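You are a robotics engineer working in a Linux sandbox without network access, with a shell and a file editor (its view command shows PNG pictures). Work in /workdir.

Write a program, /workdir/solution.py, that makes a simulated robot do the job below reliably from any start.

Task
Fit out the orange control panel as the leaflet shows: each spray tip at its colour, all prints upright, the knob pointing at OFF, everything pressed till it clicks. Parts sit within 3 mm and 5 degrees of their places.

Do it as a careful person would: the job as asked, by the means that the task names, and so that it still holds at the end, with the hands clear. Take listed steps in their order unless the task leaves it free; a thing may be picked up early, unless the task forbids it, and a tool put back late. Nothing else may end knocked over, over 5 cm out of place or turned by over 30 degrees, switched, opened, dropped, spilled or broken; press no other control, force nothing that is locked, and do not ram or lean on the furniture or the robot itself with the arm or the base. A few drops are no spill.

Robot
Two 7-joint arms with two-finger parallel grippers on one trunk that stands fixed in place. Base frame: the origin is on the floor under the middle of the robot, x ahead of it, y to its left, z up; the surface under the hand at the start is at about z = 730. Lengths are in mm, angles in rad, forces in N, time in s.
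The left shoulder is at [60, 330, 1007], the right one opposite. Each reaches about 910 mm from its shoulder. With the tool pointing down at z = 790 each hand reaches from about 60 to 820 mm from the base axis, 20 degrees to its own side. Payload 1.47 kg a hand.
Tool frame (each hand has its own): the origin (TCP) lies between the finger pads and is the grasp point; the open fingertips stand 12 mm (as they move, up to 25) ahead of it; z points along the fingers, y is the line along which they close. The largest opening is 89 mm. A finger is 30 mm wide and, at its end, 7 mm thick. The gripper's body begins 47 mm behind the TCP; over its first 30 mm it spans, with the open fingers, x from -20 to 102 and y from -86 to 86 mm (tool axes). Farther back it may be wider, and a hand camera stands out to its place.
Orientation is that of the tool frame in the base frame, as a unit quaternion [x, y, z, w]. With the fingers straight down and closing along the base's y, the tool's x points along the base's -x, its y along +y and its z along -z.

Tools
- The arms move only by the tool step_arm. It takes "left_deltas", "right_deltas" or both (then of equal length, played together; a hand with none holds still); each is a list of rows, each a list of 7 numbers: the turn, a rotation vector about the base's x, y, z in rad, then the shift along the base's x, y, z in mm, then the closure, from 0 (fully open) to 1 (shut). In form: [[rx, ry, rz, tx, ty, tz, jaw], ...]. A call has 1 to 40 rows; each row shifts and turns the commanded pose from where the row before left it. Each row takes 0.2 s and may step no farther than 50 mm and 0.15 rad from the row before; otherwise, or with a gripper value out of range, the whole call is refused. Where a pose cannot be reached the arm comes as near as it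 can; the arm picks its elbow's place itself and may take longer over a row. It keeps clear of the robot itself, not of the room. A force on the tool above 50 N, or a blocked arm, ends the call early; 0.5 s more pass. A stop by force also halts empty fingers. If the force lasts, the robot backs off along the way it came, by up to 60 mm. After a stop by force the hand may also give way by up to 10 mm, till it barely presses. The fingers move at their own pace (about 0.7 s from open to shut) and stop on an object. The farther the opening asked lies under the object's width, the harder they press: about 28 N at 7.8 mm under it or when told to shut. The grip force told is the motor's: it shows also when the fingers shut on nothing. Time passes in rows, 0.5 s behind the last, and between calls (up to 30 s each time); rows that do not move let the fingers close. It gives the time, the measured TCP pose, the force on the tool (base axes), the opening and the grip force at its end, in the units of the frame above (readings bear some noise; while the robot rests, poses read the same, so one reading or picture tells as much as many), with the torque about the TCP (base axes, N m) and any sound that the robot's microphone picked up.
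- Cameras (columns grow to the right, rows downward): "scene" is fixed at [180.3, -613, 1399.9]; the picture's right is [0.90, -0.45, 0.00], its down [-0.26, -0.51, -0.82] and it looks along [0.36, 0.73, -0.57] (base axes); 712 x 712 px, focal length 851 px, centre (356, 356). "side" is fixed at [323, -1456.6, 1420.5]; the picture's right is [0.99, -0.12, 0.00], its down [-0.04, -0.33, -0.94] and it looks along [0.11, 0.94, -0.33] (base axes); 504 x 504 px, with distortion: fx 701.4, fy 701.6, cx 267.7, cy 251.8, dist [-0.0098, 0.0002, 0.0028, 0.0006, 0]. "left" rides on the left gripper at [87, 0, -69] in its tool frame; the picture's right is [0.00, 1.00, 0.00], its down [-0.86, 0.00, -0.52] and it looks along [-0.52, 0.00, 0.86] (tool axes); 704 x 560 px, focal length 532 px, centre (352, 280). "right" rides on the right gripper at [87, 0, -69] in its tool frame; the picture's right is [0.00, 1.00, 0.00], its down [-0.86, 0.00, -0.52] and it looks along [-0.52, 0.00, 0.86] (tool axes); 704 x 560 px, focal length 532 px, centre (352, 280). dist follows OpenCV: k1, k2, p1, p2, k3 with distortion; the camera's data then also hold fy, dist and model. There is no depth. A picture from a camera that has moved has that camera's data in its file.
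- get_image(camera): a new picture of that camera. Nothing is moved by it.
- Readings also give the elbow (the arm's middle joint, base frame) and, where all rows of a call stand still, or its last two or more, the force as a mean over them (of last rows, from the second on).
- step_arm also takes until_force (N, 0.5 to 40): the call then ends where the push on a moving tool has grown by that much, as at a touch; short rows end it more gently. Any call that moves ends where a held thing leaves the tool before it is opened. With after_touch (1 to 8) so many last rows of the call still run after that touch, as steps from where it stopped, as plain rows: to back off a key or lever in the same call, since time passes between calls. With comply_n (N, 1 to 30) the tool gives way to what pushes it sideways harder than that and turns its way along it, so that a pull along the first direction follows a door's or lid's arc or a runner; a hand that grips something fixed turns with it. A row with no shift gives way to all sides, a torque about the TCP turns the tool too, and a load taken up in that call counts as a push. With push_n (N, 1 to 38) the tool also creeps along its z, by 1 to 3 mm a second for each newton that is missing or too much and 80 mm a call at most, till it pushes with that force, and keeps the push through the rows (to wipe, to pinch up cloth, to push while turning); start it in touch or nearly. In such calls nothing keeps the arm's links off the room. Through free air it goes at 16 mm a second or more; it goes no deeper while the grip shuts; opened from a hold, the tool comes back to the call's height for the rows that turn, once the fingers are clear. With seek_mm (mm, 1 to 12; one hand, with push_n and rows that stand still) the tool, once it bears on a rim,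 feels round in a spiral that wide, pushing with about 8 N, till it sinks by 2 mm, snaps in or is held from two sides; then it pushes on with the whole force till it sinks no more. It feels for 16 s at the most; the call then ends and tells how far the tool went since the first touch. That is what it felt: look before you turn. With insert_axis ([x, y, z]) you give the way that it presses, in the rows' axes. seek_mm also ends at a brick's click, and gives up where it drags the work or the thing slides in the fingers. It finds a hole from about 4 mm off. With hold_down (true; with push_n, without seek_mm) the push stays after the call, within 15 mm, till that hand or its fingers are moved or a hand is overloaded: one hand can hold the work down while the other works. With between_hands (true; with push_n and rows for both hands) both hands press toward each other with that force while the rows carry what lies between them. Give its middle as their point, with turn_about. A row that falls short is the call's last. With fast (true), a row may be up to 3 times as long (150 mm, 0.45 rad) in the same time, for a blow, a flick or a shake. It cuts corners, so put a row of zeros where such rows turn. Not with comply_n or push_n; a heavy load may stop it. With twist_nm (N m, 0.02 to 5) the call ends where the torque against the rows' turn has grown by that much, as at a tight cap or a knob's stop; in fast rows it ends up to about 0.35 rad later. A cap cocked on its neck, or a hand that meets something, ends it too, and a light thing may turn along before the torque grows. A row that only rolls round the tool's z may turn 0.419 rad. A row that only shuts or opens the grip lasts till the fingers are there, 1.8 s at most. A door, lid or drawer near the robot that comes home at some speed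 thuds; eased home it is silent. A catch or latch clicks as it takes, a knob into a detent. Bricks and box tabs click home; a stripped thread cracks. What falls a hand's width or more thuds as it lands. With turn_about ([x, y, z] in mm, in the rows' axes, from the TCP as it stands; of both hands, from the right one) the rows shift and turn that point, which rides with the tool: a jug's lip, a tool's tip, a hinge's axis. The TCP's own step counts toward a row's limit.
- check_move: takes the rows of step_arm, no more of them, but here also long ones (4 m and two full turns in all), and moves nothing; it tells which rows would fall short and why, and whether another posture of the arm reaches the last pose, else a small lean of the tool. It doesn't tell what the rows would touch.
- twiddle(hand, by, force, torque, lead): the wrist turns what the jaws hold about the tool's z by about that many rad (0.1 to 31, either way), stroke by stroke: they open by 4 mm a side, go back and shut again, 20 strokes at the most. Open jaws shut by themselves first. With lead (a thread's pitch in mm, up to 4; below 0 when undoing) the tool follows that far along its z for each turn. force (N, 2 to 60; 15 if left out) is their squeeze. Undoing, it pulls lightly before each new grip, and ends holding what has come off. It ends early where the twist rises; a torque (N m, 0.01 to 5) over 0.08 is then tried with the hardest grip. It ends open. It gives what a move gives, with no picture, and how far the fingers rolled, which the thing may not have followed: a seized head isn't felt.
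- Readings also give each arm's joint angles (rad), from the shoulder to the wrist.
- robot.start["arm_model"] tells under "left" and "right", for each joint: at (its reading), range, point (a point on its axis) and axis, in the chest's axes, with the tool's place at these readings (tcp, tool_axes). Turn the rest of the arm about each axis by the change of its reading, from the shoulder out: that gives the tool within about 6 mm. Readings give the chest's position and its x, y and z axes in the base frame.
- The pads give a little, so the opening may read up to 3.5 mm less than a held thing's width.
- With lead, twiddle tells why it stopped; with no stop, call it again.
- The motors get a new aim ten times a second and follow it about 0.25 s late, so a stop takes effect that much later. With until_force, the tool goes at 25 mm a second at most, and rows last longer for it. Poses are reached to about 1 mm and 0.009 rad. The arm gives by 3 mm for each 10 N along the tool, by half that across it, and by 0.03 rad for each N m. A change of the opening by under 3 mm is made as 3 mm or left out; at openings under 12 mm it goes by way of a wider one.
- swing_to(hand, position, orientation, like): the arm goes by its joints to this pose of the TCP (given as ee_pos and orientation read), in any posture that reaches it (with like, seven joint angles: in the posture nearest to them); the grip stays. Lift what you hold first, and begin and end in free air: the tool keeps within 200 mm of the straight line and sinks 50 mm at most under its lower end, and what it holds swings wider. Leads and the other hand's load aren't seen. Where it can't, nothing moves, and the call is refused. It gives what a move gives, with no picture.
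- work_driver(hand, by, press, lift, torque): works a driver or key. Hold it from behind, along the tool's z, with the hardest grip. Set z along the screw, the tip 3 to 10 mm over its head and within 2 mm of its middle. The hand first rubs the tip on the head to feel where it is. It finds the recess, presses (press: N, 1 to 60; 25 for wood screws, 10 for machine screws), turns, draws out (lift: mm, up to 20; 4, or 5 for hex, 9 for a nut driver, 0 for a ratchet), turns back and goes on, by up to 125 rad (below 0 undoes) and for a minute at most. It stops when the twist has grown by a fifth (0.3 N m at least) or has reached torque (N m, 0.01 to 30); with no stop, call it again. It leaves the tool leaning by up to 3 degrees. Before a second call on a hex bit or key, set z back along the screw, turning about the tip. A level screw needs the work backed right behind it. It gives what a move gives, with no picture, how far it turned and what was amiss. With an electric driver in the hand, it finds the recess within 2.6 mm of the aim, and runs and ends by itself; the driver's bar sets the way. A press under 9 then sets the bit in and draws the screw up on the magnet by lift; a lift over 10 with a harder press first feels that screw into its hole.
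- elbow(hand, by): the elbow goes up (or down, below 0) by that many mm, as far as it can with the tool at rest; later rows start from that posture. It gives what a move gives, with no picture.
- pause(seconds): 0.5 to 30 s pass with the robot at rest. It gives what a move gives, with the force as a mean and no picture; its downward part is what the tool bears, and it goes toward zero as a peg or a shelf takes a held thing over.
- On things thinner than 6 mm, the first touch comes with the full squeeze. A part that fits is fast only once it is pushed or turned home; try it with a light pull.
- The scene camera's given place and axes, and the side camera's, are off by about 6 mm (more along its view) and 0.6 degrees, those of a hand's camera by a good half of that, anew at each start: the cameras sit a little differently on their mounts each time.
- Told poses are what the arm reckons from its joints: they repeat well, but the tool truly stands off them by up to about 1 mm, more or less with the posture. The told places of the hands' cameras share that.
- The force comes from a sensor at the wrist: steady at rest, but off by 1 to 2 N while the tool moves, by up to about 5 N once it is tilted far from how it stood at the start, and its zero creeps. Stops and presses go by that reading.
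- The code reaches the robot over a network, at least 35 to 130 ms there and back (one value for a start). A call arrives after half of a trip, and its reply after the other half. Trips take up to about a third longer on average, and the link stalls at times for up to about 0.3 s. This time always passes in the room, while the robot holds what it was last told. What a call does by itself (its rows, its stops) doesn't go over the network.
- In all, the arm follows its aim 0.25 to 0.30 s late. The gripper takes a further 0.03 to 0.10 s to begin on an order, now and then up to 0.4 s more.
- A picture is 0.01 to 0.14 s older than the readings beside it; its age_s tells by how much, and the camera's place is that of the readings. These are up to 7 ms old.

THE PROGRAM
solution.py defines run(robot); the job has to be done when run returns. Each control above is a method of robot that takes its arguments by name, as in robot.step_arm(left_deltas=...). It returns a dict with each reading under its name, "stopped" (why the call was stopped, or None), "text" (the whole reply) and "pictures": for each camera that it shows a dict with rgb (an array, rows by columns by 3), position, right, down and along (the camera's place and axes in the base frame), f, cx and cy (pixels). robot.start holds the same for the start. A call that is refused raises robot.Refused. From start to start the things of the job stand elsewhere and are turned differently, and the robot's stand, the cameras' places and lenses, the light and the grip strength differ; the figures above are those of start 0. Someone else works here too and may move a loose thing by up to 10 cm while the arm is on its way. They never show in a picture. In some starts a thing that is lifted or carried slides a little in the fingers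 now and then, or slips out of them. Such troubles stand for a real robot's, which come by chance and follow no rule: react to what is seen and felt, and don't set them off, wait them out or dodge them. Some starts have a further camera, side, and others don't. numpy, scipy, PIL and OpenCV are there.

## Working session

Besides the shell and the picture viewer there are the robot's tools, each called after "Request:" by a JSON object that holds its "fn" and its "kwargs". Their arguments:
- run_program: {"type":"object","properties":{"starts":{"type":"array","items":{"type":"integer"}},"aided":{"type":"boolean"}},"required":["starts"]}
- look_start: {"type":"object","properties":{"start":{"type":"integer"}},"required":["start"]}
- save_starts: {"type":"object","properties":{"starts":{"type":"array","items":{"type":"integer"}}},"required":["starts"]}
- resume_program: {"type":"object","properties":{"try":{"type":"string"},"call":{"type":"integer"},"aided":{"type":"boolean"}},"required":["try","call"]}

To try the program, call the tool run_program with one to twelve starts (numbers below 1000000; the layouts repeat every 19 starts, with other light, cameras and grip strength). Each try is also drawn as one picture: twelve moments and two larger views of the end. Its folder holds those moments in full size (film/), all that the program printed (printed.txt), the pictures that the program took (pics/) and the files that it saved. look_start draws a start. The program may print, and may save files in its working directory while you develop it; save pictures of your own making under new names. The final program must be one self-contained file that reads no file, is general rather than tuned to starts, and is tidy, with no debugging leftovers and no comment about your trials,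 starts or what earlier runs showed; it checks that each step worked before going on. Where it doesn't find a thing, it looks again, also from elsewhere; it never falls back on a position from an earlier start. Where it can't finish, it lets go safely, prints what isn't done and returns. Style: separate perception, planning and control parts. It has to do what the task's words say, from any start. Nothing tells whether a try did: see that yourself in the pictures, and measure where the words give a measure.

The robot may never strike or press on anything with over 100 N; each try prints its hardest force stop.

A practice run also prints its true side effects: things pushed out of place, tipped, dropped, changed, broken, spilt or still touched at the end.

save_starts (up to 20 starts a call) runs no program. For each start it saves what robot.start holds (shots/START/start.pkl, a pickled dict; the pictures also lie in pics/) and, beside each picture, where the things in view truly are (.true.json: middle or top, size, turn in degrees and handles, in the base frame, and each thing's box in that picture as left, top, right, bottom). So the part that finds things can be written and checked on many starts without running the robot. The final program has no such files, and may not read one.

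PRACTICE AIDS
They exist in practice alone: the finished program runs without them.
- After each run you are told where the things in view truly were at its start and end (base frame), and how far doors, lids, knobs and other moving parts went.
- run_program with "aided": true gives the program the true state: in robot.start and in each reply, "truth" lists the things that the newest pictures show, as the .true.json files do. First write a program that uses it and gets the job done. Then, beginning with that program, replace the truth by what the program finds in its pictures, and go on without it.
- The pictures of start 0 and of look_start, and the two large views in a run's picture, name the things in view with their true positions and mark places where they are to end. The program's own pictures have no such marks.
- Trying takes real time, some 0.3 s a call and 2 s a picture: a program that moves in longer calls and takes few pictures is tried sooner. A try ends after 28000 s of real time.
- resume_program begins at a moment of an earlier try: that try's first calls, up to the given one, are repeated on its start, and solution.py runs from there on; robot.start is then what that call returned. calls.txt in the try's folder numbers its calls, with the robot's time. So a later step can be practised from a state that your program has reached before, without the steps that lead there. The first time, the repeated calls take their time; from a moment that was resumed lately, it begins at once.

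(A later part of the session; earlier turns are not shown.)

```bash
cd /workdir && cat src/80_job.py
```

```text
class Fitter:
    """Takes, carries, inserts and presses parts, and checks each of these."""

    def __init__(self, hands, bench):
        self.hands, self.bench = hands, bench
        self.last_hold = None

    def planner(self, but=None):
        return PartPlanner({name: hand.planner for name, hand in self.hands.items()}, self.bench, but)

    def go_over(self, hold):
        hand, self.last_hold = self.hands[hold.hand], hold
        hand.take_over()
        hand.swing(moved(hold.tool, PartPlanner.LIFT * UP), hold.posture)
        return hand

    def aim_at(self, hand, part, hold, planned):
        """Look at the part again: the tool's pose for the hold now, or None if that needs a new plan."""
        view = hand.look()
        seen = sight_closely(part, view)
        note('seen', seen.score, twist_between(part.pose, seen.pose))
        part.looks += 1
        if seen.score < (0.2 if part.is_inspected else 0.3) or part.looks > 10:
            self.bench.loose.remove(part)
            self.bench.false_leads.append(part)
            raise Setback(f"the {part.kind.name} isn't where it was")
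        part.pose = seen.pose
        sight_neighbours(self.bench, part, view)
        tool = part.pose @ inverse(planned) @ hold.tool
        if gap_xy(planned, part.pose) > 10 or np.linalg.norm(turn_between(planned, part.pose)) > 0.15:
            return None
        return tool if np.isfinite(self.planner(part).room_for(tool[None], hold.opening)[0]) else None

    def take(self, part, hold):
        """Pick the part up; False if it lies otherwise than was planned for."""
        kind, grasp, planned = part.kind, hold.grasp, part.pose
        self.hands[hold.hand].set_opening(max(hold.opening + 15, 60))
        hand = self.go_over(hold)
        tool = self.aim_at(hand, part, hold, planned)
        if tool is not None:
            hand.lower_to(moved(tool, 40 * UP))
            tool = self.aim_at(hand, part, hold, planned)
        if tool is None:
            hand.line(moved(hold.tool, PartPlanner.LIFT * UP))
            return False
        self.bench.loose.remove(part)
        hand.set_opening(hold.opening)
        hand.lower_to(moved(tool, 25 * UP))
        hand.settle(moved(tool, 25 * UP))
        hand.lower_to(moved(hand.aim, -25 * UP))
        hand.settle(tool, 0.6, 3)
        hand.set_opening(grasp.width - 10)
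        hand.rest()
        note('grip', hand.opening, grasp.width, hand.squeeze, hand.force, twist_between(tool, hand.pose))
        if not hand.has_grip or abs(hand.opening - grasp.width) > (15 if grasp.is_rough or kind.is_soft else 3.5):
            raise Setback(f"the fingers missed the {kind.name}")
        held = inverse(turn(z=hold.spin * kind.has_print) @ grasp.pose)
        held[[0, 2], 3] = (inverse(hand.pose) @ part.pose)[[0, 2], 3]
        if not hand.pull_free(20):
            raise Setback(f"the {kind.name} is stuck")
        hand.load = Load(kind, held, hand.pose[2, :3].copy())
        hand.rise(PartPlanner.LIFT - 20)
        return True

    def shove(self, part, transfer):
        """Slide the part over the table with the shut fingers."""
        self.hands[transfer.take.hand].set_opening(0)
        hand, way = self.go_over(transfer.take), transfer.leave.tool[:3, 3] - transfer.take.tool[:3, 3]
        planned = part.pose
        tool = self.aim_at(hand, part, transfer.take, planned)
        if tool is not None:
            hand.lower_to(tool)
            hand.line(moved(tool, way), pace=4.0, until_force=5)
            note('shoved', twist_between(tool, hand.pose), hand.force)
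            part.pose = moved(transfer.pose, (hand.pose[:3, 3] - transfer.leave.tool[:3, 3]) * (1, 1, 0))
            hand.line(moved(hand.aim, -5 * unit(way)))
            hand.rise(PartPlanner.LIFT)

    def look_at_load(self, hand):
        view, load = hand.look(), hand.load
        pose, support = sight_in_hand(load, view)
        note('in hand', support, twist_between(load.pose, pose), hand.opening)
        load.pose = pose
        return view

    def put_down(self, hold, pose):
        """Set the held part on the table at the pose. Returns where it should now be seen."""
        hand = self.go_over(hold)
        kind, tool = hand.load.kind, hold.tool
        if not hold.grasp.is_rough:
            self.look_at_load(hand)
            exact = spun_like(pose, tool @ hand.load.pose) @ inverse(hand.load.pose)
            if np.linalg.norm(turn_between(tool, exact)) < 0.3:
                tool = exact
        pose = spun_like(pose, tool @ hand.load.pose)
        hand.lower_to(moved(tool, 14 * UP))
        hand.feel_down(18, 2.5)
        note('down', twist_between(tool, hand.pose), hand.stopped is not None)
        hand.let_go(hold.opening)
        pose = moved(pose, (hand.pose[:3, 3] - tool[:3, 3]) * (1, 1, 0))
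        hand.rise(PartPlanner.LIFT)
        return Sighting(kind, pose, 1.0)

    def set_aside(self, hand):
        """Put down a part that can't go where it was meant to."""
        grasp = Grasp(inverse(hand.load.pose), hand.opening)
        if way := self.planner().way_down(hand.name, hand.load.kind, grasp):
            self.put_down(*way)
        else:
            hand.leave_below()

    def track_panel(self, view, held=()):
        panel, support = find_panel(self.bench, view, held)
        note('panel', support, twist_between(self.bench.panel, panel))
        if support < 0.35:
            raise Setback("the panel isn't where it was")
        self.bench.panel = panel

    def aim_for_seat(self, hand, seat, hold):
        """Look at the held part and the panel: the tool's pose with the part home."""
        kind, view = seat.kind, self.look_at_load(hand)
        self.track_panel(view, [(kind.shape, hand.pose @ hand.load.pose)])
        goal = self.bench.panel @ seat.local
        home = (goal if kind.has_print else spun_like(goal, hold.tool @ hand.load.pose)) @ inverse(hand.load.pose)
        room = self.planner().room_for(moved(home, (0.6 * kind.entry + 1) * UP)[None], hand.opening)[0]
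        if np.isinf(room) or np.linalg.norm(turn_between(hold.tool, home)) > 0.35:
            raise Setback(f"the {kind.name} lies badly in the fingers")
        return home

    @staticmethod
    def work_in(hand, home):
        """Ease the held part into its hole, feeling round for it where it catches; False if it doesn't go."""
        kind, stalled = hand.load.kind, False
        hand.feel_down(kind.entry + 1.5, 3)
        note('touch', twist_between(home, hand.pose), hand.force, hand.stopped is not None)
        while (left := hand.pose[2, 3] - home[2, 3]) > kind.well_in + 0.7:
            if seeks := stalled or left > kind.entry - 1:
                hand.push(10, seek_mm=3)
            else:
                hand.push(7, comply_n=1)
            note('seek' if seeks else 'push', twist_between(home, hand.pose), hand.force)
            stalled = hand.pose[2, 3] - home[2, 3] > left - 0.7
            if stalled and left < 0.6 * kind.entry:
                break
            if stalled and seeks:
                return False
        hand.ease_off()
        return True

    def insert(self, seat, hold):
        """Bring the held part into its seat, as far as it slides."""
        hand, entry = self.go_over(hold), seat.kind.entry
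        for heights in ((25, 4, 1.5), (4, 1.5), (4, 1.5)):
            for height in heights:
                home = self.aim_for_seat(hand, seat, hold)
                hand.lower_to(moved(home, (entry + height) * UP))
            hand.settle(moved(home, (entry + 1.5) * UP), 0.25, 8)
            note('hover', twist_between(home, hand.pose))
            clicks = hand.clicks
            if self.work_in(hand, home):
                hand.let_go(hold.opening)
                seat.filled, seat.has_clicked = True, hand.clicks > clicks
                hand.rise(PartPlanner.LIFT - 10)
                return
            hand.rise(home[2, 3] + entry + 20 - hand.pose[2, 3])
        raise Setback(f"the {seat.kind.name} didn't go in")

    def nearest_hold(self, holds, purpose):
        def cost(hold):
            hand = self.hands[hold.hand]
            return hold.cost + hold.grasp.cost + 0.1 * np.abs(hold.posture - hand.joints).max() + 0.1 * hand.is_parked

        if not holds:
            raise Setback(f"no hand has room to {purpose}")
        return min(holds, key=cost)

    def check_print(self, seat, view):
        """A part whose print isn't upright counts as loose again, so that it is taken out and put in anew."""
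        seen = sight_seated(self.bench, seat, view)
        note('seated', seen.score, twist_between(self.bench.panel @ seat.local, seen.pose))
        if seen.score > 0.3 and abs(turn_between(self.bench.panel, seen.pose)[2]) > 0.06:
            seat.filled = False
            self.bench.loose.insert(0, seen)
            raise Setback(f"the {seat.kind.name} isn't upright")

    def press(self, seat):
        """Press on the part until it clicks."""
        kind, planned = seat.kind, self.bench.panel
        holds = self.planner(seat).holds(kind, planned @ seat.local, presses_of(kind), tilt_cost=0.8)
        hold = self.nearest_hold(holds, f"press the {kind.name}")
        self.hands[hold.hand].set_opening(hold.opening)
        hand = self.go_over(hold)
        view = hand.look()
        self.track_panel(view)
        if kind.has_print:
            self.check_print(seat, view)
        home = self.bench.panel @ inverse(planned) @ hold.tool

        def proud():
            return hand.pose[2, 3] - home[2, 3]

        hand.lower_to(moved(home, (kind.entry + 8) * UP))
        hand.settle(moved(home, (kind.entry + 8) * UP))
        hand.feel_down(kind.entry + 12, 3)
        seat.was_pressed, clicks = True, hand.clicks
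        note('top', twist_between(home, hand.pose), hand.force)
        for _ in range(3):
            hand.push(7)
            note('   7', twist_between(home, hand.pose), hand.force)
            if proud() < kind.well_in + 0.5:
                break
        seat.filled = -4 < proud() < kind.well_in + 2
        if not seat.filled:
            raise Setback(f"the {kind.name} doesn't sit in its seat")
        for force in (17, 21, 25, 30, 36):
            hand.push(force, lean=0.27)
            note('  ', force, twist_between(home, hand.pose), hand.force)
            if (seat.has_clicked or hand.clicks > clicks) and proud() < 2:
                break
        seat.filled = seat.home = proud() < 2.5
        hand.rise(PartPlanner.LIFT + 15)
        if not seat.home:
            raise Setback(f"the {kind.name} doesn't go home")

    def withdraw(self, hand):
        """Bring a hand up from wherever a setback left it, and put down what it still holds."""
        if self.last_hold:
            self.bench.bad_holds.append(self.last_hold.tool)
            self.last_hold = None
        if hand.has_grip and not hand.load:
            hand.set_opening(hand.opening + 10)
        hand.get_clear()
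        if hand.load:
            self.set_aside(hand)


# =============================================================================
# The job
# =============================================================================


class Job:
    MOST_SETBACKS = 8
    MOST_MOVES = 200

    def __init__(self, robot):
        self.bench = Bench(Room())
        self.hands = {name: Hand(robot, name, self.bench.room) for name in ("left", "right")}
        for hand, other in itertools.permutations(self.hands.values()):
            hand.other = other
            hand.planner.parked_arm = other.planner.outline(other.planner.rest_posture)
        self.scout = Scout(self.hands, self.bench)
        self.fitter = Fitter(self.hands, self.bench)

    def parts_for(self, seats):
        """The loose parts for these seats. One that has fallen on the panel is in the way, and goes first."""
        parts = [part for part in self.bench.loose if any(seat.kind is part.kind for seat in seats)]
        return list(filter(self.bench.is_on_panel, parts))[:1] or parts

    def next_move(self, seats):
        """The easiest way to bring a part to one of the seats: (seat, part, transfers), or None."""
        moves, parts = [], self.parts_for(seats)
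        for seat in seats:
            kind, goal = seat.kind, self.bench.panel @ seat.local
            if (own := [part for part in parts if part.kind is kind]) and not any(move[0].kind is kind for move in moves):
                at_seat = self.fitter.planner(own[0]).holds(kind, moved(goal, kind.well_in * UP), tilt_cost=0.8)
                for part in own:
                    most = min((cost_of(move[2]) for move in moves), default=np.inf)
                    if route := self.fitter.planner(part).route(kind, part.pose, at_seat, goal, most):
                        moves.append((seat, part, route))
        return moves[-1] if moves else None

    def free_a_part(self, seats):
        """Slide one of the seats' parts out of a place where it can't be taken."""
        for part in self.parts_for(seats):
            if transfer := self.fitter.planner(part).shove(part):
                note('== shove', part.kind.name, part.pose[:3, 3], transfer.pose[:3, 3], transfer.take.hand, pitch_of(transfer.take.grasp))
                self.fitter.shove(part, transfer)
                return
        raise Setback(f"no part can be brought to {seats[0]}")

    def advance(self, seats):
        """One move toward filling the seats of a step."""
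        if started := [seat for seat in seats if seat.filled]:
            self.fitter.press(started[0])
        elif move := self.next_move(seats):
            self.bring(*move)
        else:
            self.free_a_part(seats)

    def bring(self, seat, part, route):
        """The first transfer of the part's route to the seat."""
        note('==', seat.kind.name, part.pose[:3, 3], 'up%.0f'%np.degrees(np.arccos(part.pose[2,2].clip(-1,1))), [(t.take.hand, pitch_of(t.take.grasp), round(t.cost, 1)) for t in route])
        if not self.fitter.take(part, route[0].take):
            return
        if len(route) > 1:
            self.bench.loose.insert(0, self.fitter.put_down(route[0].leave, route[0].pose))
        else:
            self.fitter.insert(seat, route[0].leave)

    def open_seats(self):
        """What is left of the first step that isn't done."""
        return next(filter(None, ([seat for seat in step if not seat.home] for step in self.bench.steps)), [])

    def recover(self):
        hand = min(self.hands.values(), key=lambda hand: hand.is_parked)
        self.fitter.withdraw(hand)
        if self.bench.first_clutter:
            self.scout.look_again(hand)

    def work(self):
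        """Go on until the job is done, or until setbacks keep one seat from being filled."""
        setbacks, troubled = Counter(), False
        for _ in range(self.MOST_MOVES):
            progress = sum(seat.home for seat in self.bench.seats)
            try:
                if troubled:
                    self.recover()
                    troubled = False
                elif not self.bench.first_clutter:
                    self.hands["right"].park()
                    self.hands["left"].raise_elbow()
                    self.scout.survey()
                elif self.open_seats():
                    self.advance(self.open_seats())
                else:
                    return
            except TROUBLES as trouble:
                print(f"Setback: {trouble}.")
                note('SETBACK', repr(trouble), '' if isinstance(trouble, Setback) else __import__('traceback').format_exc())
                setbacks[progress] += 1
                troubled = True
                if setbacks[progress] > self.MOST_SETBACKS:
                    return

    def finish(self):
        for hand in sorted(self.hands.values(), key=lambda hand: hand.is_parked):
            for action in (self.fitter.withdraw, Hand.leave_below, Hand.park):
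                try:
                    action(hand)
                except TROUBLES as trouble:
                    print(f"While withdrawing: {trouble}.")
        undone = [str(seat) for seat in self.bench.seats if not seat.home] if self.bench.steps else ["everything"]
        print("Not done: " + "; ".join(undone) + "." if undone else "The panel is fitted out.")


def run(robot):
    job = Job(robot)
    job.work()
    job.finish()
```

```bash
cd /workdir && cat src/60_control.py src/36_close.py
```

```text
# =============================================================================
# Control
# =============================================================================


class Setback(Exception):
    """A step did not work; the job looks again and retries."""


TROUBLES = (Setback, ValueError, cv2.error)


class Hand:
    """One arm with its gripper and camera."""

    def __init__(self, robot, name, room):
        self.robot, self.name = robot, name
        self.kin = Kinematics(robot.start["arm_model"][name], np.array(robot.start["chest position"], float))
        self.planner = ArmPlanner(self.kin, room)
        self.camera = Camera()
        self.other = None
        self.load = None
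        self.closure = 0.0
        self.clicks = 0
        self.read(robot.start)
        self.aim = self.pose.copy()

    def read(self, reply):
        def reading(key):
            return np.array(reply[f"{self.name}_{key}"], float)
        self.pose = frame(Rotation.from_quat(reading("orientation")).as_matrix(), reading("ee_pos"))
        self.joints = reading("joint angles")
        self.force = reading("mean force" if f"{self.name}_mean force" in reply else "wrist_force")
        self.opening = float(reading("opening"))
        self.squeeze = float(reading("gripper_force"))
        self.stopped = reply.get("stopped")
        self.fell_short = "out of reach" in reply["text"]
        self.clicks += any(sound in str(reply.get("heard")) for sound in ("snap", "click"))

    @property
    def has_grip(self):
        return self.squeeze > 3

    def check_load(self):
        if self.load and not self.has_grip:
            kind, self.load = self.load.kind, None
            raise Setback(f"the {kind.name} slipped out of the fingers")

    def step(self, rows, **options):
        try:
            self.read(self.robot.step_arm(**{f"{self.name}_deltas": rows}, **options))
        except self.robot.Refused as refusal:
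            self.aim = self.pose.copy()
            raise Setback(f"a move of the {self.name} hand was refused") from refusal
        if self.stopped or self.fell_short or "push_n" in options:
            self.aim = self.pose.copy()
        self.check_load()

    def rows_to(self, goal, pace):
        spin, way = turn_between(self.aim, goal), goal[:3, 3] - self.aim[:3, 3]
        count = int(np.clip(np.ceil(max(np.linalg.norm(way) / pace, np.linalg.norm(spin) / 0.12)), 1, 38))
        return [[*(spin / count).tolist(), *(way / count).tolist(), self.closure]] * count

    def still(self, count=1):
        return [[0.0] * 6 + [self.closure]] * count

    def line(self, goal, pace=30.0, until_force=None):
        """Go straight to the goal; False if something stopped the hand on the way."""
        rows = self.rows_to(goal, pace)
        self.aim = goal.copy()
        if until_force:
            self.step(rows, until_force=until_force)
        else:
            self.step(rows + self.still())
        return not self.stopped

    def settle(self, goal, tolerance=0.4, tries=5):
        """Take out what is left between the fingertips and their goal, a little at a time."""
        tips = (0, 0, 25)
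        for _ in range(tries):
            miss, spin = carry(goal, tips) - carry(self.pose, tips), turn_between(self.pose, goal)
            if np.linalg.norm(miss * (1, 1, 0.5)) < tolerance and np.linalg.norm(spin) < 0.012:
                break
            self.line(nudged(self.aim, np.r_[0.7 * miss, spin * (np.linalg.norm(spin) > 0.008)]))

    def lower_to(self, goal):
        if not self.line(goal, pace=5.0, until_force=6):
            note('met', twist_between(goal, self.pose), self.force)
            raise Setback(f"the {self.name} hand met something on its way down")
        if np.linalg.norm(goal[:3, 3] - self.pose[:3, 3]) > 6:
            raise Setback(f"the {self.name} hand fell short")

    def feel_down(self, depth, force):
        """Go down until something is touched, by `depth` at most."""
        self.line(moved(self.aim, -depth * UP), pace=1.0, until_force=force)

    def push(self, force, lean=0.0, **options):
        """Push down. As the arm gives it drags the work outward, which a lean toward the shoulder makes up for."""
        inward = unit((self.kin.shoulder - self.pose[:3, 3]) * (1, 1, 0))
        self.step(self.still(3), push_n=force, insert_axis=unit(lean * inward - UP).tolist(), **options)

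    def ease_off(self):
        self.rise(0.6 * max(self.force[2], 0))

    def rise(self, height):
        goal = moved(self.aim, height * UP)
        if not self.line(goal):
            self.line(goal)
        self.aim = self.pose.copy()

    def pull_free(self, height):
        """Lift what has just been gripped; False if it is stuck."""
        goal = moved(self.aim, height * UP)
        return any(self.line(goal, pace=5.0, until_force=4) for _ in range(2))

    def rest(self):
        self.step(self.still(2))

    def set_opening(self, opening):
        self.closure = float(np.clip(1 - (opening - 0.5) / FULL_OPENING, 0, 1)) if opening > 0 else 1.0
        self.step(self.still(2))

    def let_go(self, opening):
        self.load = None
        self.set_opening(opening)

    def leave_below(self):
        """Set what the hand holds, if anything, on whatever lies under it."""
        if self.load:
            self.line(moved(self.aim, (TABLE_Z - self.pose[2, 3]) * UP), pace=5.0, until_force=3)
            self.let_go(self.opening + 10)
            self.get_clear()

    def look(self):
        self.rest()
        return View(self.robot.get_image(camera=self.name)["pictures"][self.name], self.pose, self.opening, self.camera)

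    def has_way_to(self, posture):
        return self.planner.route(self.joints, posture, self.other.planner.outline(self.other.joints))

    def swing_leg(self, posture, goal=None, halvings=3):
        """One swing; where the robot refuses it, the same way in halves."""
        goal = self.kin.pose_at(posture) if goal is None else goal
        try:
            self.read(self.robot.swing_to(hand=self.name, position=goal[:3, 3].tolist(), like=posture.tolist(),
                                          orientation=Rotation.from_matrix(goal[:3, :3]).as_quat().tolist()))
        except self.robot.Refused as refusal:
            note('refused', halvings, str(refusal), str(self.joints.round(2)), str(posture.round(2)))
            if not halvings:
                raise Setback(f"the {self.name} arm can't swing there") from refusal
            self.swing_leg((self.joints + posture) / 2, None, halvings - 1)
            self.swing_leg(posture, goal, halvings - 1)
        self.aim = self.pose.copy()
        self.check_load()
        if self.stopped:
            raise Setback(f"the {self.name} arm was stopped on its way")

    def swing(self, goal, posture):
        """Go by the joints to a pose in free air."""
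        route = self.has_way_to(posture)
        if route is None:
            raise Setback(f"the {self.name} arm has no clear way")
        for stop in route[:-1]:
            self.swing_leg(stop)
        self.swing_leg(posture, goal)

    def get_clear(self):
        """Go up into free air, and higher still until the arm has a way back to its rest."""
        if self.pose[2, 3] < TABLE_Z + 130:
            self.rise(TABLE_Z + 150 - self.pose[2, 3])
        for _ in range(3):
            if not self.has_way_to(self.planner.rest_posture):
                self.rise(60)

    def raise_elbow(self):
        """An elbow that is folded inward goes up, once the wrist has been rolled away from its limit."""
        if abs(self.joints[2]) > 1.5:
            roll = self.joints - [0, 0, 0, 0, 0, 0, 1.3 * np.sign(self.joints[6])]
            self.line(self.kin.pose_at(roll))
            self.read(self.robot.elbow(hand=self.name, by=200))
            upright = np.r_[self.joints[0] + self.joints[2], 0, 0, self.joints[3:]]
            self.swing(self.kin.pose_at(upright), upright)

    @property
    def is_parked(self):
        return np.linalg.norm(self.planner.rest_pose[:3, 3] - self.pose[:3, 3]) < 20

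    def park(self):
        if not self.is_parked:
            self.swing(self.planner.rest_pose, self.planner.rest_posture)

    def take_over(self):
        self.other.park()




LEGIBLE = 0.15


def with_print_read(kind, pose, view):
    """The pose with the turn that the part's print shows; None if glare or shadow hides that."""
    if not kind.has_print or pose[2, 2] < 0.8:
        return None
    read, match = fit_print(kind, pose, view)
    return read if match > LEGIBLE else None


def find_panel(bench, view, held=()):
    """The panel's pose in a close view that has it about where it was, and how well the picture bears that out."""
    view = view.without([*held, *[(part.kind.shape, part.pose) for part in bench.loose]])
    panel = Assembly(bench.fitted_panel())

    def search(yaw, shifts):
        guess = bench.panel @ turn(z=yaw)
        merit = edge_likeness(panel, guess, view, shifts) * (1 - 0.012 * np.linalg.norm(shifts, axis=1))
        fit = fit_edges(panel, moved(guess, shifts[merit.argmax()]), [view], (3, 3, 0.2, 0.001, 0.001, 0.015),
                        (7, 5, 3, 2, 1.5))
        return fit.pose, fit.support * (fit.count > 60)

    found = [search(0, grid_of(12, 0.6))]
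    if found[0][1] < 0.4:
        found += [search(yaw, grid_of(24, 0.7)) for yaw in np.radians((-4, -2, 0, 2, 4))]
    return max(found, key=lambda entry: entry[1])


def sight_closely(part, view):
    """A closer sighting of a part near its last known pose, with its print read."""
    kind, doubt = part.kind, 0.3

    def sight(guesses, reach):
        return Sighting(kind, *best_fit(kind.shape, guesses, [view], reach, ON_TABLE, doubt))

    seen = sight([part.pose], 8)
    if seen.score < 0.4:
        turned = [nudged(part.pose, np.r_[0, 0, 0, yaw * UP]) for yaw in np.radians(np.arange(0, 360, 15))]
        seen = better_of(seen, sight(turned, 8 if part.is_inspected else 30))
    if (read := with_print_read(kind, seen.pose, view)) is not None:
        seen = sight([read], 0)
    seen = sight_leaning(seen, [view], doubt)
    if (read := with_print_read(kind, seen.pose, view)) is not None:
        seen.pose[:3, :3] = read[:3, :3]
    elif kind.shape.head.is_round:
        seen.pose = spun_like(seen.pose, part.pose)
    return seen


def sight_neighbours(bench, part, view):
    """Bring up to date what lies close to a part, since the fingers have to pass it."""
    for other in bench.loose:
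        if other is not part and gap_xy(other.pose, part.pose) < 80:
            seen = sight_at(other.kind, [other.pose], [view], 3, doubt=0.3)
            other.pose = seen.pose if seen and seen.score > 0.45 else other.pose
    if bench.rack is not None and gap_xy(bench.rack, part.pose) < 160:
        bare = view.without([(other.kind.shape, other.pose) for other in bench.loose])
        fit = fit_edges(RACK, bench.rack, [bare], (1, 1, 0.3, 0.001, 0.001, 0.01))
        bench.rack = fit.pose if fit.support > 0.5 and fit.count > 100 else bench.rack


@dataclass
class Load:
    """A part in the fingers: its pose in the tool frame, and the direction there that was up as it was taken."""
    kind: Kind
    pose: np.ndarray
    up: np.ndarray


def sight_in_hand(load, view):
    """The part's pose in the tool frame, and its support. It may have slid along the pads from where it was."""
    kind, pose, closing = load.kind, view.tool @ load.pose, view.tool[:3, 1]
    aside = unit(np.cross(closing, view.tool[:3, :3] @ load.up))
    axes = np.stack([aside, closing, np.cross(aside, closing)], 1)
    shape = Squashed(kind.shape, (view.opening + 0.3) / kind.shape.head.width[0]) if kind.is_soft else kind.shape
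    spin = 0.1 if kind is KNOB else 0.01
    fit = fit_edges(shape, pose, [view], (1.5, 0.3, 0.4, 0.005, 0.02, spin), (6, 4, 3, 2, 1.5), axes)

    def surprise(twist):
        way = np.linalg.norm(twist[:3]) + 15 * abs(twist[3:] @ closing)
        return min(0.025 * way ** 2, 0.12 + 0.004 * way)

    sight = unit(pose[:3, 3] - view.pose[:3, 3])
    slides = np.outer(np.arange(-12, 12.1, 0.3), unit(np.cross(closing, sight)))
    guesses = [nudged(pose, np.r_[depth * sight, pitch * closing])
               for depth in range(-6, 13, 3) for pitch in np.arange(-0.45, 0.46, 0.09)]
    merits = np.array([edge_likeness(shape, guess, view, slides) for guess in guesses])
    slid = max((fit_edges(shape, moved(guesses[k], slides[merits[k].argmax()]), [view],
                          (3, 0.3, 3, 0.02, 0.1, spin), (6, 4, 3, 2, 1.5), axes)
                for k in np.argsort(-merits.max(1))[:4]), key=lambda other: other.support)
    fit = max(fit, slid, key=lambda other: other.support - surprise(twist_between(pose, other.pose)))
    if kind.shape.head.is_round and (read := with_print_read(kind, fit.pose, view)) is not None:
        fit.pose[:3, :3] = read[:3, :3]
    return inverse(view.tool) @ fit.pose, fit.support


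def sight_seated(bench, seat, view):
    """A sighting of the part that has just been put into the seat, with its print read."""
    kind, guess = seat.kind, bench.panel @ seat.local @ shift(z=1.5)
    seen = Sighting(kind, *best_fit(kind.shape, [guess], [view], 1, (1, 1, 1, 0.02, 0.02, 0.05), doubt=0.5))
    if (read := with_print_read(kind, seen.pose, view)) is not None:
        seen.pose[:3, :3] = read[:3, :3]
    return seen
```

```bash
cd /workdir && cat src/34_search.py src/30_views.py
```

```text
def grid_of(radius, step):
    """Level shifts that fill a circle."""
    marks = np.arange(-np.floor(radius / step), np.floor(radius / step) + 1) * step
    points = np.stack(np.meshgrid(marks, marks, [0.0]), -1).reshape(-1, 3)
    return points[np.linalg.norm(points, axis=1) <= radius + 1e-6]


def picture_moves(view, pose, shifts):
    return (view.project(pose[:3, 3] + shifts) - view.project(pose[:3, 3]))[:, None]


def edge_likeness(shape, pose, view, shifts):
    """For each shift of the pose: how well the picture bears out the shape's edges, from 0 to 1."""
    _, pixels, normals = view.edges_of(shape, pose)
    if len(pixels) < 20:
        return np.zeros(len(shifts))
    few = slice(None, None, len(pixels) // 150 + 1)
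    doubled = np.c_[normals[few, 0] ** 2 - normals[few, 1] ** 2, 2 * normals[few].prod(1)]
    return (sample(view.grain, pixels[few] + picture_moves(view, pose, shifts)) * doubled).sum(-1).clip(0).mean(1)


def colour_likeness(shape, pose, view, shifts):
    """For each shift of the pose: how well the picture shows the shape's colours in it and not round it."""
    pixels, moves = view.project(carry(pose, shape.rim_points)), picture_moves(view, pose, shifts)
    low, high = pixels.min(0), pixels.max(0)
    cells = np.stack(np.meshgrid(*np.linspace(1.15 * low - 0.15 * high, 1.15 * high - 0.15 * low, 26).T), -1)
    local = inverse(pose)
    colours = shape.cast(carry(local, view.pose[:3, 3]), view.rays(cells.reshape(-1, 2)) @ local[:3, :3].T)[1]
    colours, shown = colours.reshape(cells.shape[:2]), view.shows(cells)

    def agreement(colour, where):
        column, row = np.moveaxis(np.clip(cells[where & shown] + moves, 0, view.size - 1).astype(int), -1, 0)
        return view.colours[colour, row, column].mean(1) / 255 if column.size else np.full(len(shifts), 0.5)

    present = [colour for colour in range(len(COLOURS))
               if (colours == colour).sum() >= 5 and shown[colours == colour].mean() > 0.4]
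    inside = np.array([agreement(colour, colours == colour) for colour in present] or [0.0])
    near, nearby = (cv2.dilate(np.uint8(colours >= 0), np.ones((k, k), np.uint8)) > 0 for k in (3, 7))
    around = 1 - (shape.head.colour != "steel") * agreement(COLOURS.index(shape.head.colour), nearby & ~near)
    return np.exp(np.mean(np.log(inside + 0.03), 0)) * np.sqrt(around)


def likeness(shape, pose, view, shifts, doubt=0.0):
    """Edges and colours together. `doubt` discounts the colours, which mislead in the hand's shadow."""
    colours = colour_likeness(shape, pose, view, shifts)
    return edge_likeness(shape, pose, view, shifts) * (doubt + (1 - doubt) * colours)


def views_on(views, point, radius, most=3):
    """The views that show a ball best: whole, near and from above."""
    def merit(view):
        way = view.pose[:3, 3] - point
        ring = view.project(point) + circle(0, 0, radius * view.focal / np.linalg.norm(way))[::6]
        whole = view.shows(ring, with_blanks=True).mean() * (way @ view.pose[:3, 2] < 0)
        return whole ** 6 * (0.15 + view.shows(ring).mean()) * unit(way)[2] ** 2 / np.linalg.norm(way)
    ranked = sorted(views, key=merit, reverse=True)
    return [view for view in ranked[:most] if merit(view) > max(0.3 * merit(ranked[0]), 1e-4)]


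@dataclass(eq=False)
class Sighting:
    """A part that has been seen: how well the pictures bore it out, and how closely and often it was looked at."""
    kind: Kind
    pose: np.ndarray
    score: float
    is_inspected: bool = False
    looks: int = 0

    @property
    def middle(self):
        return carry(self.pose, (0, 0, self.kind.shape.middle))

    def overlaps(self, other):
        room = (min(self.kind.shape.head.width) + min(other.kind.shape.head.width)) / 2
        return np.linalg.norm(self.middle - other.middle) < 0.75 * room


def best_fit(shape, guesses, views, reach, freedom, doubt=0.0):
    """The best of the guessed poses, each moved by up to `reach`, fitted to the edges: (pose, score)."""
    def scores(pose, shifts):
        return [likeness(shape, pose, view, shifts, doubt) for view in views]

    shifts = grid_of(reach, np.clip(reach / 10, 0.6, 1.5))
    totals = np.array([np.sum(scores(guess, shifts), 0) for guess in guesses])
    fitted = []
    for k in np.argsort(-totals.max(1))[:3]:
        pose = fit_edges(shape, moved(guesses[k], shifts[totals[k].argmax()]), views, freedom, (3, 2, 1.5)).pose
        fitted.append((pose, float(np.max(scores(pose, grid_of(0.7, 0.7)), 1).mean())))
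    return max(fitted, key=lambda entry: entry[1])


def best_oblong(share, size, rim, yaws):
    """Where on a map an oblong has most of the share inside it and least in the rim round it: (response, pose)."""
    marks = np.arange(-np.ceil(max(size) / 2 / MAP_STEP) - 15, np.ceil(max(size) / 2 / MAP_STEP) + 16) * MAP_STEP
    offsets = np.stack(np.meshgrid(marks, marks, [0], indexing="ij"), -1)[:, :, 0]
    best = (-np.inf, np.eye(4))
    for yaw in np.radians(yaws):
        beyond = (np.abs(carry(turn(z=-yaw), offsets)[..., :2]) - np.divide(size, 2)).max(-1)
        inside, outside = soft_step(-beyond, 1.0), np.abs(beyond - 6) < 6
        kernel = inside / inside.sum() - rim * outside / outside.sum()
        response = cv2.filter2D(np.float32(share), -1, np.float32(kernel), borderType=cv2.BORDER_CONSTANT)
        if response.max() > best[0]:
            best = (response.max(), moved(turn(z=yaw), MAP_POINTS[np.unravel_index(response.argmax(), response.shape)]))
    return best


def find_slab(shape, views):
    """A large oblong thing of one colour, such as the panel or the rack: (pose, score)."""
    share = top_view(views, colour_layer(shape.head.colour), -shape.low)
    rough = best_oblong(share, shape.head.width, 0.5, range(0, 180, 2))[1] @ shift(z=-shape.low)
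    guesses = [rough @ shift(x=slide) @ turn(z=flip + yaw)
               for flip in (0, np.pi) for yaw in np.radians((-1.5, 0, 1.5)) for slide in (-16, 0, 16)]
    fits = [best_fit(shape, guesses, [view], 10, (5, 5, 0.5, 0.003, 0.003, 0.03))
            for view in views_on(views, rough[:3, 3], 60)]
    return max(fits, key=lambda entry: entry[1], default=(rough, 0.0))


def find_wall(views):
    """The y of the wall at the left, whose foot is a long straight edge on the table; None if there is none."""
    tones = top_view(views, lambda view: np.dstack([view.lightness, 3 * view.tones[..., 1:]]))
    seen = top_view(views, lambda view: view.free) > 0.5
    steps = np.linalg.norm(tones[:, 4:] - tones[:, :-4], axis=2) * (seen[:, 4:] & seen[:, :-4])
    line = np.median(steps[(MAP_X > 280) & (MAP_X < 680)], 0) * (MAP_Y[2:-2] > 420)
    return MAP_Y[2:-2][np.argmax(line > 0.8 * line.max())] if line.max() > 0.08 else None


def find_leaflets(views):
    """Poses of the middles of the leaflets' feet, where the table gives way to paper; x points behind them."""
    paper = ndimage.uniform_filter1d(top_view(views, colour_layer("white")), 3, axis=0)
    seen = top_view(views, lambda view: view.free) > 0.5
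    rise = (np.roll(paper, -2, 0) - np.roll(paper, 2, 0) - 0.3) * seen * ((MAP_X > 600) & (MAP_X < 900))[:, None]
    leaflets = []
    for _ in range(3):
        response, pose = best_oblong(rise, (MAP_STEP, LEAFLET_WIDTH), 0, np.arange(-15, 15.1, 0.5))
        if response < 0.06:
            break
        leaflets.append(pose)
        rise[np.abs(carry(inverse(pose), MAP_POINTS)[..., 1]) < LEAFLET_WIDTH / 2] = -0.3
    return leaflets


def spots_on(share, radius, most, allowed=True):
    """The places on a map where a patch of about this radius stands out best."""
    inner, outer = (cv2.GaussianBlur(np.float32(share), (0, 0), factor * radius / MAP_STEP) for factor in (0.55, 1.6))
    response = (inner - outer) * allowed
    peaks = np.argwhere((response == ndimage.maximum_filter(response, 9)) & (response > 0.04))
    return [MAP_POINTS[tuple(peak)] for peak in sorted(peaks, key=lambda peak: -response[tuple(peak)])[:most]]


def guesses_at(kind, rests, spot, height=None):
    """Poses of the kind, in each rest and heading, that put its middle or this height on its axis over the spot."""
    poses, height = [], kind.shape.middle if height is None else height
    for rest in rests:
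        any_turn = abs(rest[2, 2]) > 0.99 and kind.shape.head.is_round and not (kind is KNOB and rest[2, 2] > 0)
        for yaw in [0.0] if any_turn else np.arange(0, 2 * np.pi, np.pi / 12):
            pose = turn(z=yaw) @ rest
            poses.append(moved(pose, spot - carry(pose, (0, 0, height)) * (1, 1, 0)))
    return poses


ON_TABLE, LEANING = (3, 3, 0.3, 0.01, 0.01, 0.15), (3, 3, 2, 0.15, 0.15, 0.15)


def sight_at(kind, guesses, views, reach, freedom=ON_TABLE, doubt=0.0):
    chosen = views_on(views, carry(guesses[0], (0, 0, kind.shape.middle)), kind.shape.radius + 6)
    return Sighting(kind, *best_fit(kind.shape, guesses, chosen, reach, freedom, doubt)) if chosen else None


def better_of(seen, other):
    """The first sighting, unless the other is clearly better."""
    return other if other and other.score > 1.15 * seen.score else seen


def sight_leaning(seen, views, doubt=0.0):
    """The sighting again, in case the part leans on something."""
    shape = seen.kind.shape
    floor = carry(seen.pose, shape.rim_points)[:, 2].min()
    guesses = [seen.pose]
    for angle, way in itertools.product((0.2, 0.4, 0.6), np.arange(6) * np.pi / 3):
        axis = turn(z=heading(seen.pose, 2) + way)[:3, 1]
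        tipped = shift(*seen.middle) @ turn(*angle * axis) @ shift(*-seen.middle) @ seen.pose
        guesses.append(moved(tipped, (floor - carry(tipped, shape.rim_points)[:, 2].min()) * UP))
    leaning = sight_at(seen.kind, guesses, views, 6, LEANING, doubt)
    tips = leaning and np.linalg.norm(leaning.pose[2, :3] - seen.pose[2, :3]) > 0.1
    return better_of(seen, leaning) if tips else seen


def cue_spots(kind, views, allowed):
    """The places on the table where the kind's telltale colour shows."""
    colour, height, radius = kind.cue
    share = top_view(views, colour_layer(colour), carry(kind.usual_rests[0], (0, 0, height))[2])
    return spots_on(share, radius, 14 if colour == "black" else 4, allowed)


def sight_all_round(lead, floor, views):
    """How a part lies near the lead, from slanted views of several sides; None if they don't show the place."""
    kind, spot = lead.kind, np.r_[lead.middle[:2], floor]
    sightings = [sight_at(kind, guesses_at(kind, rests, spot), views, 15)
                 for rests in ([kind.standing], [kind.inverted], kind.lying + kind.propped)]
    best = max((sight_leaning(seen, views) for seen in sightings if seen), key=lambda seen: seen.score, default=None)
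    return best and better_of(best, sight_at(kind, [lead.pose], views, 4, LEANING))
# =============================================================================
# Perception
# =============================================================================


def sample(image, pixels):
    """Interpolated values of an image at an array of pixel positions."""
    grid = np.float32(pixels).reshape(len(pixels), -1, 2) - 0.5
    values = cv2.remap(image, grid[..., 0], grid[..., 1], cv2.INTER_LINEAR, borderMode=cv2.BORDER_REPLICATE)
    return values.reshape(pixels.shape[:-1] + image.shape[2:])


def soft_step(value, width):
    return 0.5 + 0.5 * np.tanh(value / width)


def tones_of(rgb):
    """Lightness and two colour differences, all on a log scale."""
    red, green, blue = np.moveaxis(np.log(rgb + 8), -1, 0)
    return np.stack([(red + green + blue) / 3, red - green, green - blue], -1)


@dataclass
class Camera:
    """What has been learnt about a hand camera: its place on the hand, and the tint that it gives the grey table."""
    mount: np.ndarray = field(default_factory=CAMERA_MOUNT.copy)
    tint: np.ndarray = field(default_factory=lambda: np.zeros(3, np.float32))


class View:
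    """One picture of a hand camera, with the pose that it was taken from."""

    HUES = {"red": (6, 17, 0.55), "orange": (39, 14, 0.7), "wood": (57, 14, 0.3), "yellow": (80, 14, 0.6),
            "green": (138, 25, 0.35), "blue": (-116, 25, 0.3), "display": (111, 25, 0.09)}

    def __init__(self, picture, tool, opening, camera):
        self.tool, self.opening, self.camera = tool, opening, camera
        self.focal, self.centre = picture["f"], np.array([picture["cx"], picture["cy"]])
        self.rgb = cv2.GaussianBlur(np.float32(picture["rgb"]), (0, 0), 0.7)
        self.size = np.array(self.rgb.shape[1::-1])
        self.free = self.in_sight = self.beside_fingers(opening)

    @property
    def pose(self):
        return self.tool @ self.camera.mount

    def pixels_of(self, local):
        return self.centre + self.focal * local[..., :2] / np.maximum(local[..., 2:], 1.0)

    def project(self, points):
        return self.pixels_of(carry(inverse(self.pose), points))

    def rays(self, pixels):
        return unit(np.c_[(pixels - self.centre) / self.focal, np.ones(len(pixels))]) @ self.pose[:3, :3].T

    def beside_fingers(self, opening):
        free = np.ones(self.rgb.shape[:2], np.uint8)
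        half, tip = opening / 2, fingertip_reach(opening)
        for side in (1, -1):
            for ys, zs in (((half - 1, half + 8), (tip - 40, tip + 1)), ((half, half + 15), (tip - 40, tip - 12)),
                           ((half, half + 35), (tip - 70, tip - 34))):
                corners = np.array(list(itertools.product((-17, 17), np.multiply(ys, side), zs)))
                outline = cv2.convexHull(np.int32(self.pixels_of(carry(inverse(self.camera.mount), corners))))
                cv2.fillConvexPoly(free, outline, 0)
        return free > 0

    def without(self, things, margin=3):
        """The same view with some things, each a (shape, pose), blanked out."""
        covered = np.zeros(self.free.shape, np.uint8)
        for shape, pose in things:
            points = carry(pose, shape.rim_points)
            if carry(inverse(self.pose), points)[:, 2].min() > 20:
                cv2.fillConvexPoly(covered, cv2.convexHull(np.int32(self.project(points))), 1)
        view = copy.copy(self)
        view.free = self.free & (cv2.dilate(covered, np.ones((2 * margin + 1,) * 2, np.uint8)) == 0)
        return view

    @cached_property
    def tones(self):
        return tones_of(self.rgb) - self.camera.tint

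    @cached_property
    def lightness(self):
        """Lightness against that of the table round about, which takes out soft shadows."""
        small = self.tones[5::10, 5::10]
        grey = self.free[5::10, 5::10] & (np.hypot(small[..., 1], small[..., 2]) < 0.07)
        grey |= not grey.any()
        nearest = ndimage.distance_transform_edt(~grey, return_distances=False, return_indices=True)
        span = int(np.clip(11 * self.focal / (self.pose[2, 3] - TABLE_Z), 13, 41)) | 1
        table = ndimage.median_filter(small[..., 0][tuple(nearest)], span, mode="reflect")
        return self.tones[..., 0] - cv2.resize(cv2.GaussianBlur(table, (0, 0), 1.5), tuple(self.size))

    @cached_property
    def colours(self):
        """How well each pixel goes with each of the COLOURS, from 0 to 255."""
        first, second = self.tones[..., 1], self.tones[..., 2]
        hue, strength = np.arctan2(second, first), np.hypot(first, second)
        maps = {name: np.exp(-(wrap(hue - np.radians(mid)) / np.radians(width)) ** 4) * soft_step(strength - least, least / 3)
                for name, (mid, width, least) in self.HUES.items()}
        maps["display"] *= soft_step(0.4 - strength, 0.1)
        maps["steel"] = soft_step(0.35 - strength, 0.15)
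        maps["black"] = soft_step(-0.42 - self.lightness, 0.22) * soft_step(0.45 - strength, 0.2)
        maps["white"] = soft_step(self.lightness - 0.22, 0.2) * soft_step(0.24 - strength, 0.08)
        maps["table"] = soft_step(0.11 - strength, 0.04) * (1 - maps["black"]) * (1 - maps["white"])
        maps["any"] = 1 - np.maximum(maps["orange"], maps["wood"])
        return np.uint8(255 * np.array([maps[name] for name in COLOURS]))

    @cached_property
    def grain(self):
        """Edge strength (0 to 1) times the cosine and sine of twice the edge's direction."""
        scale = 8 * (self.rgb.mean(2, keepdims=True) + 25)
        across, down = (cv2.Sobel(self.rgb, cv2.CV_32F, *order) / scale for order in ((1, 0), (0, 1)))
        xx, yy, xy = (cv2.GaussianBlur(part.sum(2), (0, 0), 0.8) for part in (across ** 2, down ** 2, across * down))
        return np.dstack([xx - yy, 2 * xy]) / (xx + yy + 0.06 ** 2)[..., None]

    def shows(self, pixels, with_blanks=False):
        inside = ((pixels > 3) & (pixels < self.size - 3)).all(-1)
        column, row = np.moveaxis(np.clip(pixels, 0, self.size - 1).astype(int), -1, 0)
        return inside & (self.in_sight if with_blanks else self.free)[row, column]

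    def edges_of(self, shape, pose):
        """A shape's edges in this picture: (points in its frame, pixels, normals in the picture)."""
        points, tangents = shape.edges(carry(inverse(pose), self.pose[:3, 3]))
        pixels = self.project(carry(pose, points))
        ahead = unit(self.project(carry(pose, points + 0.1 * tangents)) - pixels)
        shown = self.shows(pixels)
        return points[shown], pixels[shown], ahead[shown, ::-1] * (1, -1)

    def nearest_edges(self, pixels, normals, reach):
        """How far along each normal the picture's edge lies, and how clear it is (0 to 1)."""
        steps = np.arange(-np.ceil(reach) - 1.5, np.ceil(reach) + 1.6, 0.5)
        line = pixels[:, None] + steps[:, None] * normals[:, None]
        sideways = normals[:, None, ::-1] * (1, -1)
        profile = sum(sample(self.rgb, line + k * sideways) for k in (-1, 0, 1)) / 3
        slope = np.linalg.norm(profile[:, 4:] - profile[:, :-4], axis=2) / 2
        slope /= profile.mean((1, 2))[:, None] + 25
        before, here, after = slope[:, :-2], slope[:, 1:-1], slope[:, 2:]
        places = steps[3:-3]
        merit = np.sqrt(here) * ((here >= before) & (here > after)) * np.exp(-0.7 * (places / reach) ** 2)
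        best = np.arange(len(pixels)), merit.argmax(1)
        bend = np.minimum(before[best] - 2 * here[best] + after[best], -1e-9)
        offsets = places[best[1]] + np.clip(0.25 * (before[best] - after[best]) / bend, -0.25, 0.25)
        clear = here[best] ** 2 / (here[best] ** 2 + 0.06 ** 2)
        return offsets, clear * (merit[best] > 0) * self.shows(pixels + offsets[:, None] * normals)


def nudged(pose, twist):
    """The pose, shifted and turned about its own origin along its parent's axes."""
    return frame(Rotation.from_rotvec(twist[3:]).as_matrix() @ pose[:3, :3], pose[:3, 3] + twist[:3])


def twist_between(start, end):
    return np.r_[end[:3, 3] - start[:3, 3], turn_between(start, end)]


@dataclass
class Fit:
    """A fitted pose, the share of its edges that the pictures bear out, and how firmly they fix it."""
    pose: np.ndarray
    support: float
    count: int
    information: np.ndarray


def edge_equations(shape, pose, view, reach):
    """Per edge point: its shift in the picture for a twist of the shape, the shift wanted, and a weight."""
    points, pixels, normals = view.edges_of(shape, pose)
    if not len(points):
        return np.zeros((0, 8))
    offsets, clear = view.nearest_edges(pixels, normals, reach)
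    world = carry(pose, points)
    local = carry(inverse(view.pose), world)
    slopes = np.c_[normals, -(normals * local[:, :2]).sum(1) / local[:, 2]] * view.focal / local[:, 2:]
    slopes = slopes @ view.pose[:3, :3].T
    return np.c_[slopes, np.cross(world - pose[:3, 3], slopes), offsets, clear]


def fit_edges(shape, pose, views, freedom, reaches=(4, 3, 2, 1.5), axes=np.eye(3)):
    """The pose near the given one that lays the shape's edges on those in the views.

    `freedom` holds how far the shifts along the three axes and the turns about them may plausibly be off.
    """
    both = np.kron(np.eye(2), axes)
    guess, prior = pose, both @ np.diag(1 / np.square(freedom)) @ both.T
    for reach in reaches:
        table = np.vstack([edge_equations(shape, pose, view, reach) for view in views])
        slopes, offsets, clear = table[:, :6], table[:, 6], table[:, 7]
        twist = np.zeros(6)
        for scale in np.geomspace(reach, max(0.5, reach / 5), 5):
            misses = offsets - slopes @ twist
            weights = clear / (1 + (misses / scale) ** 2) ** 2
            information = slopes.T @ (slopes * weights[:, None])
            twist = np.linalg.solve(information + prior,
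                                    slopes.T @ (weights * offsets) + prior @ twist_between(pose, guess))
        pose = nudged(pose, twist)
    support = (clear * np.exp(-0.5 * misses ** 2)).sum() / max(len(clear), 1)
    return Fit(pose, float(support), len(clear), information)
```

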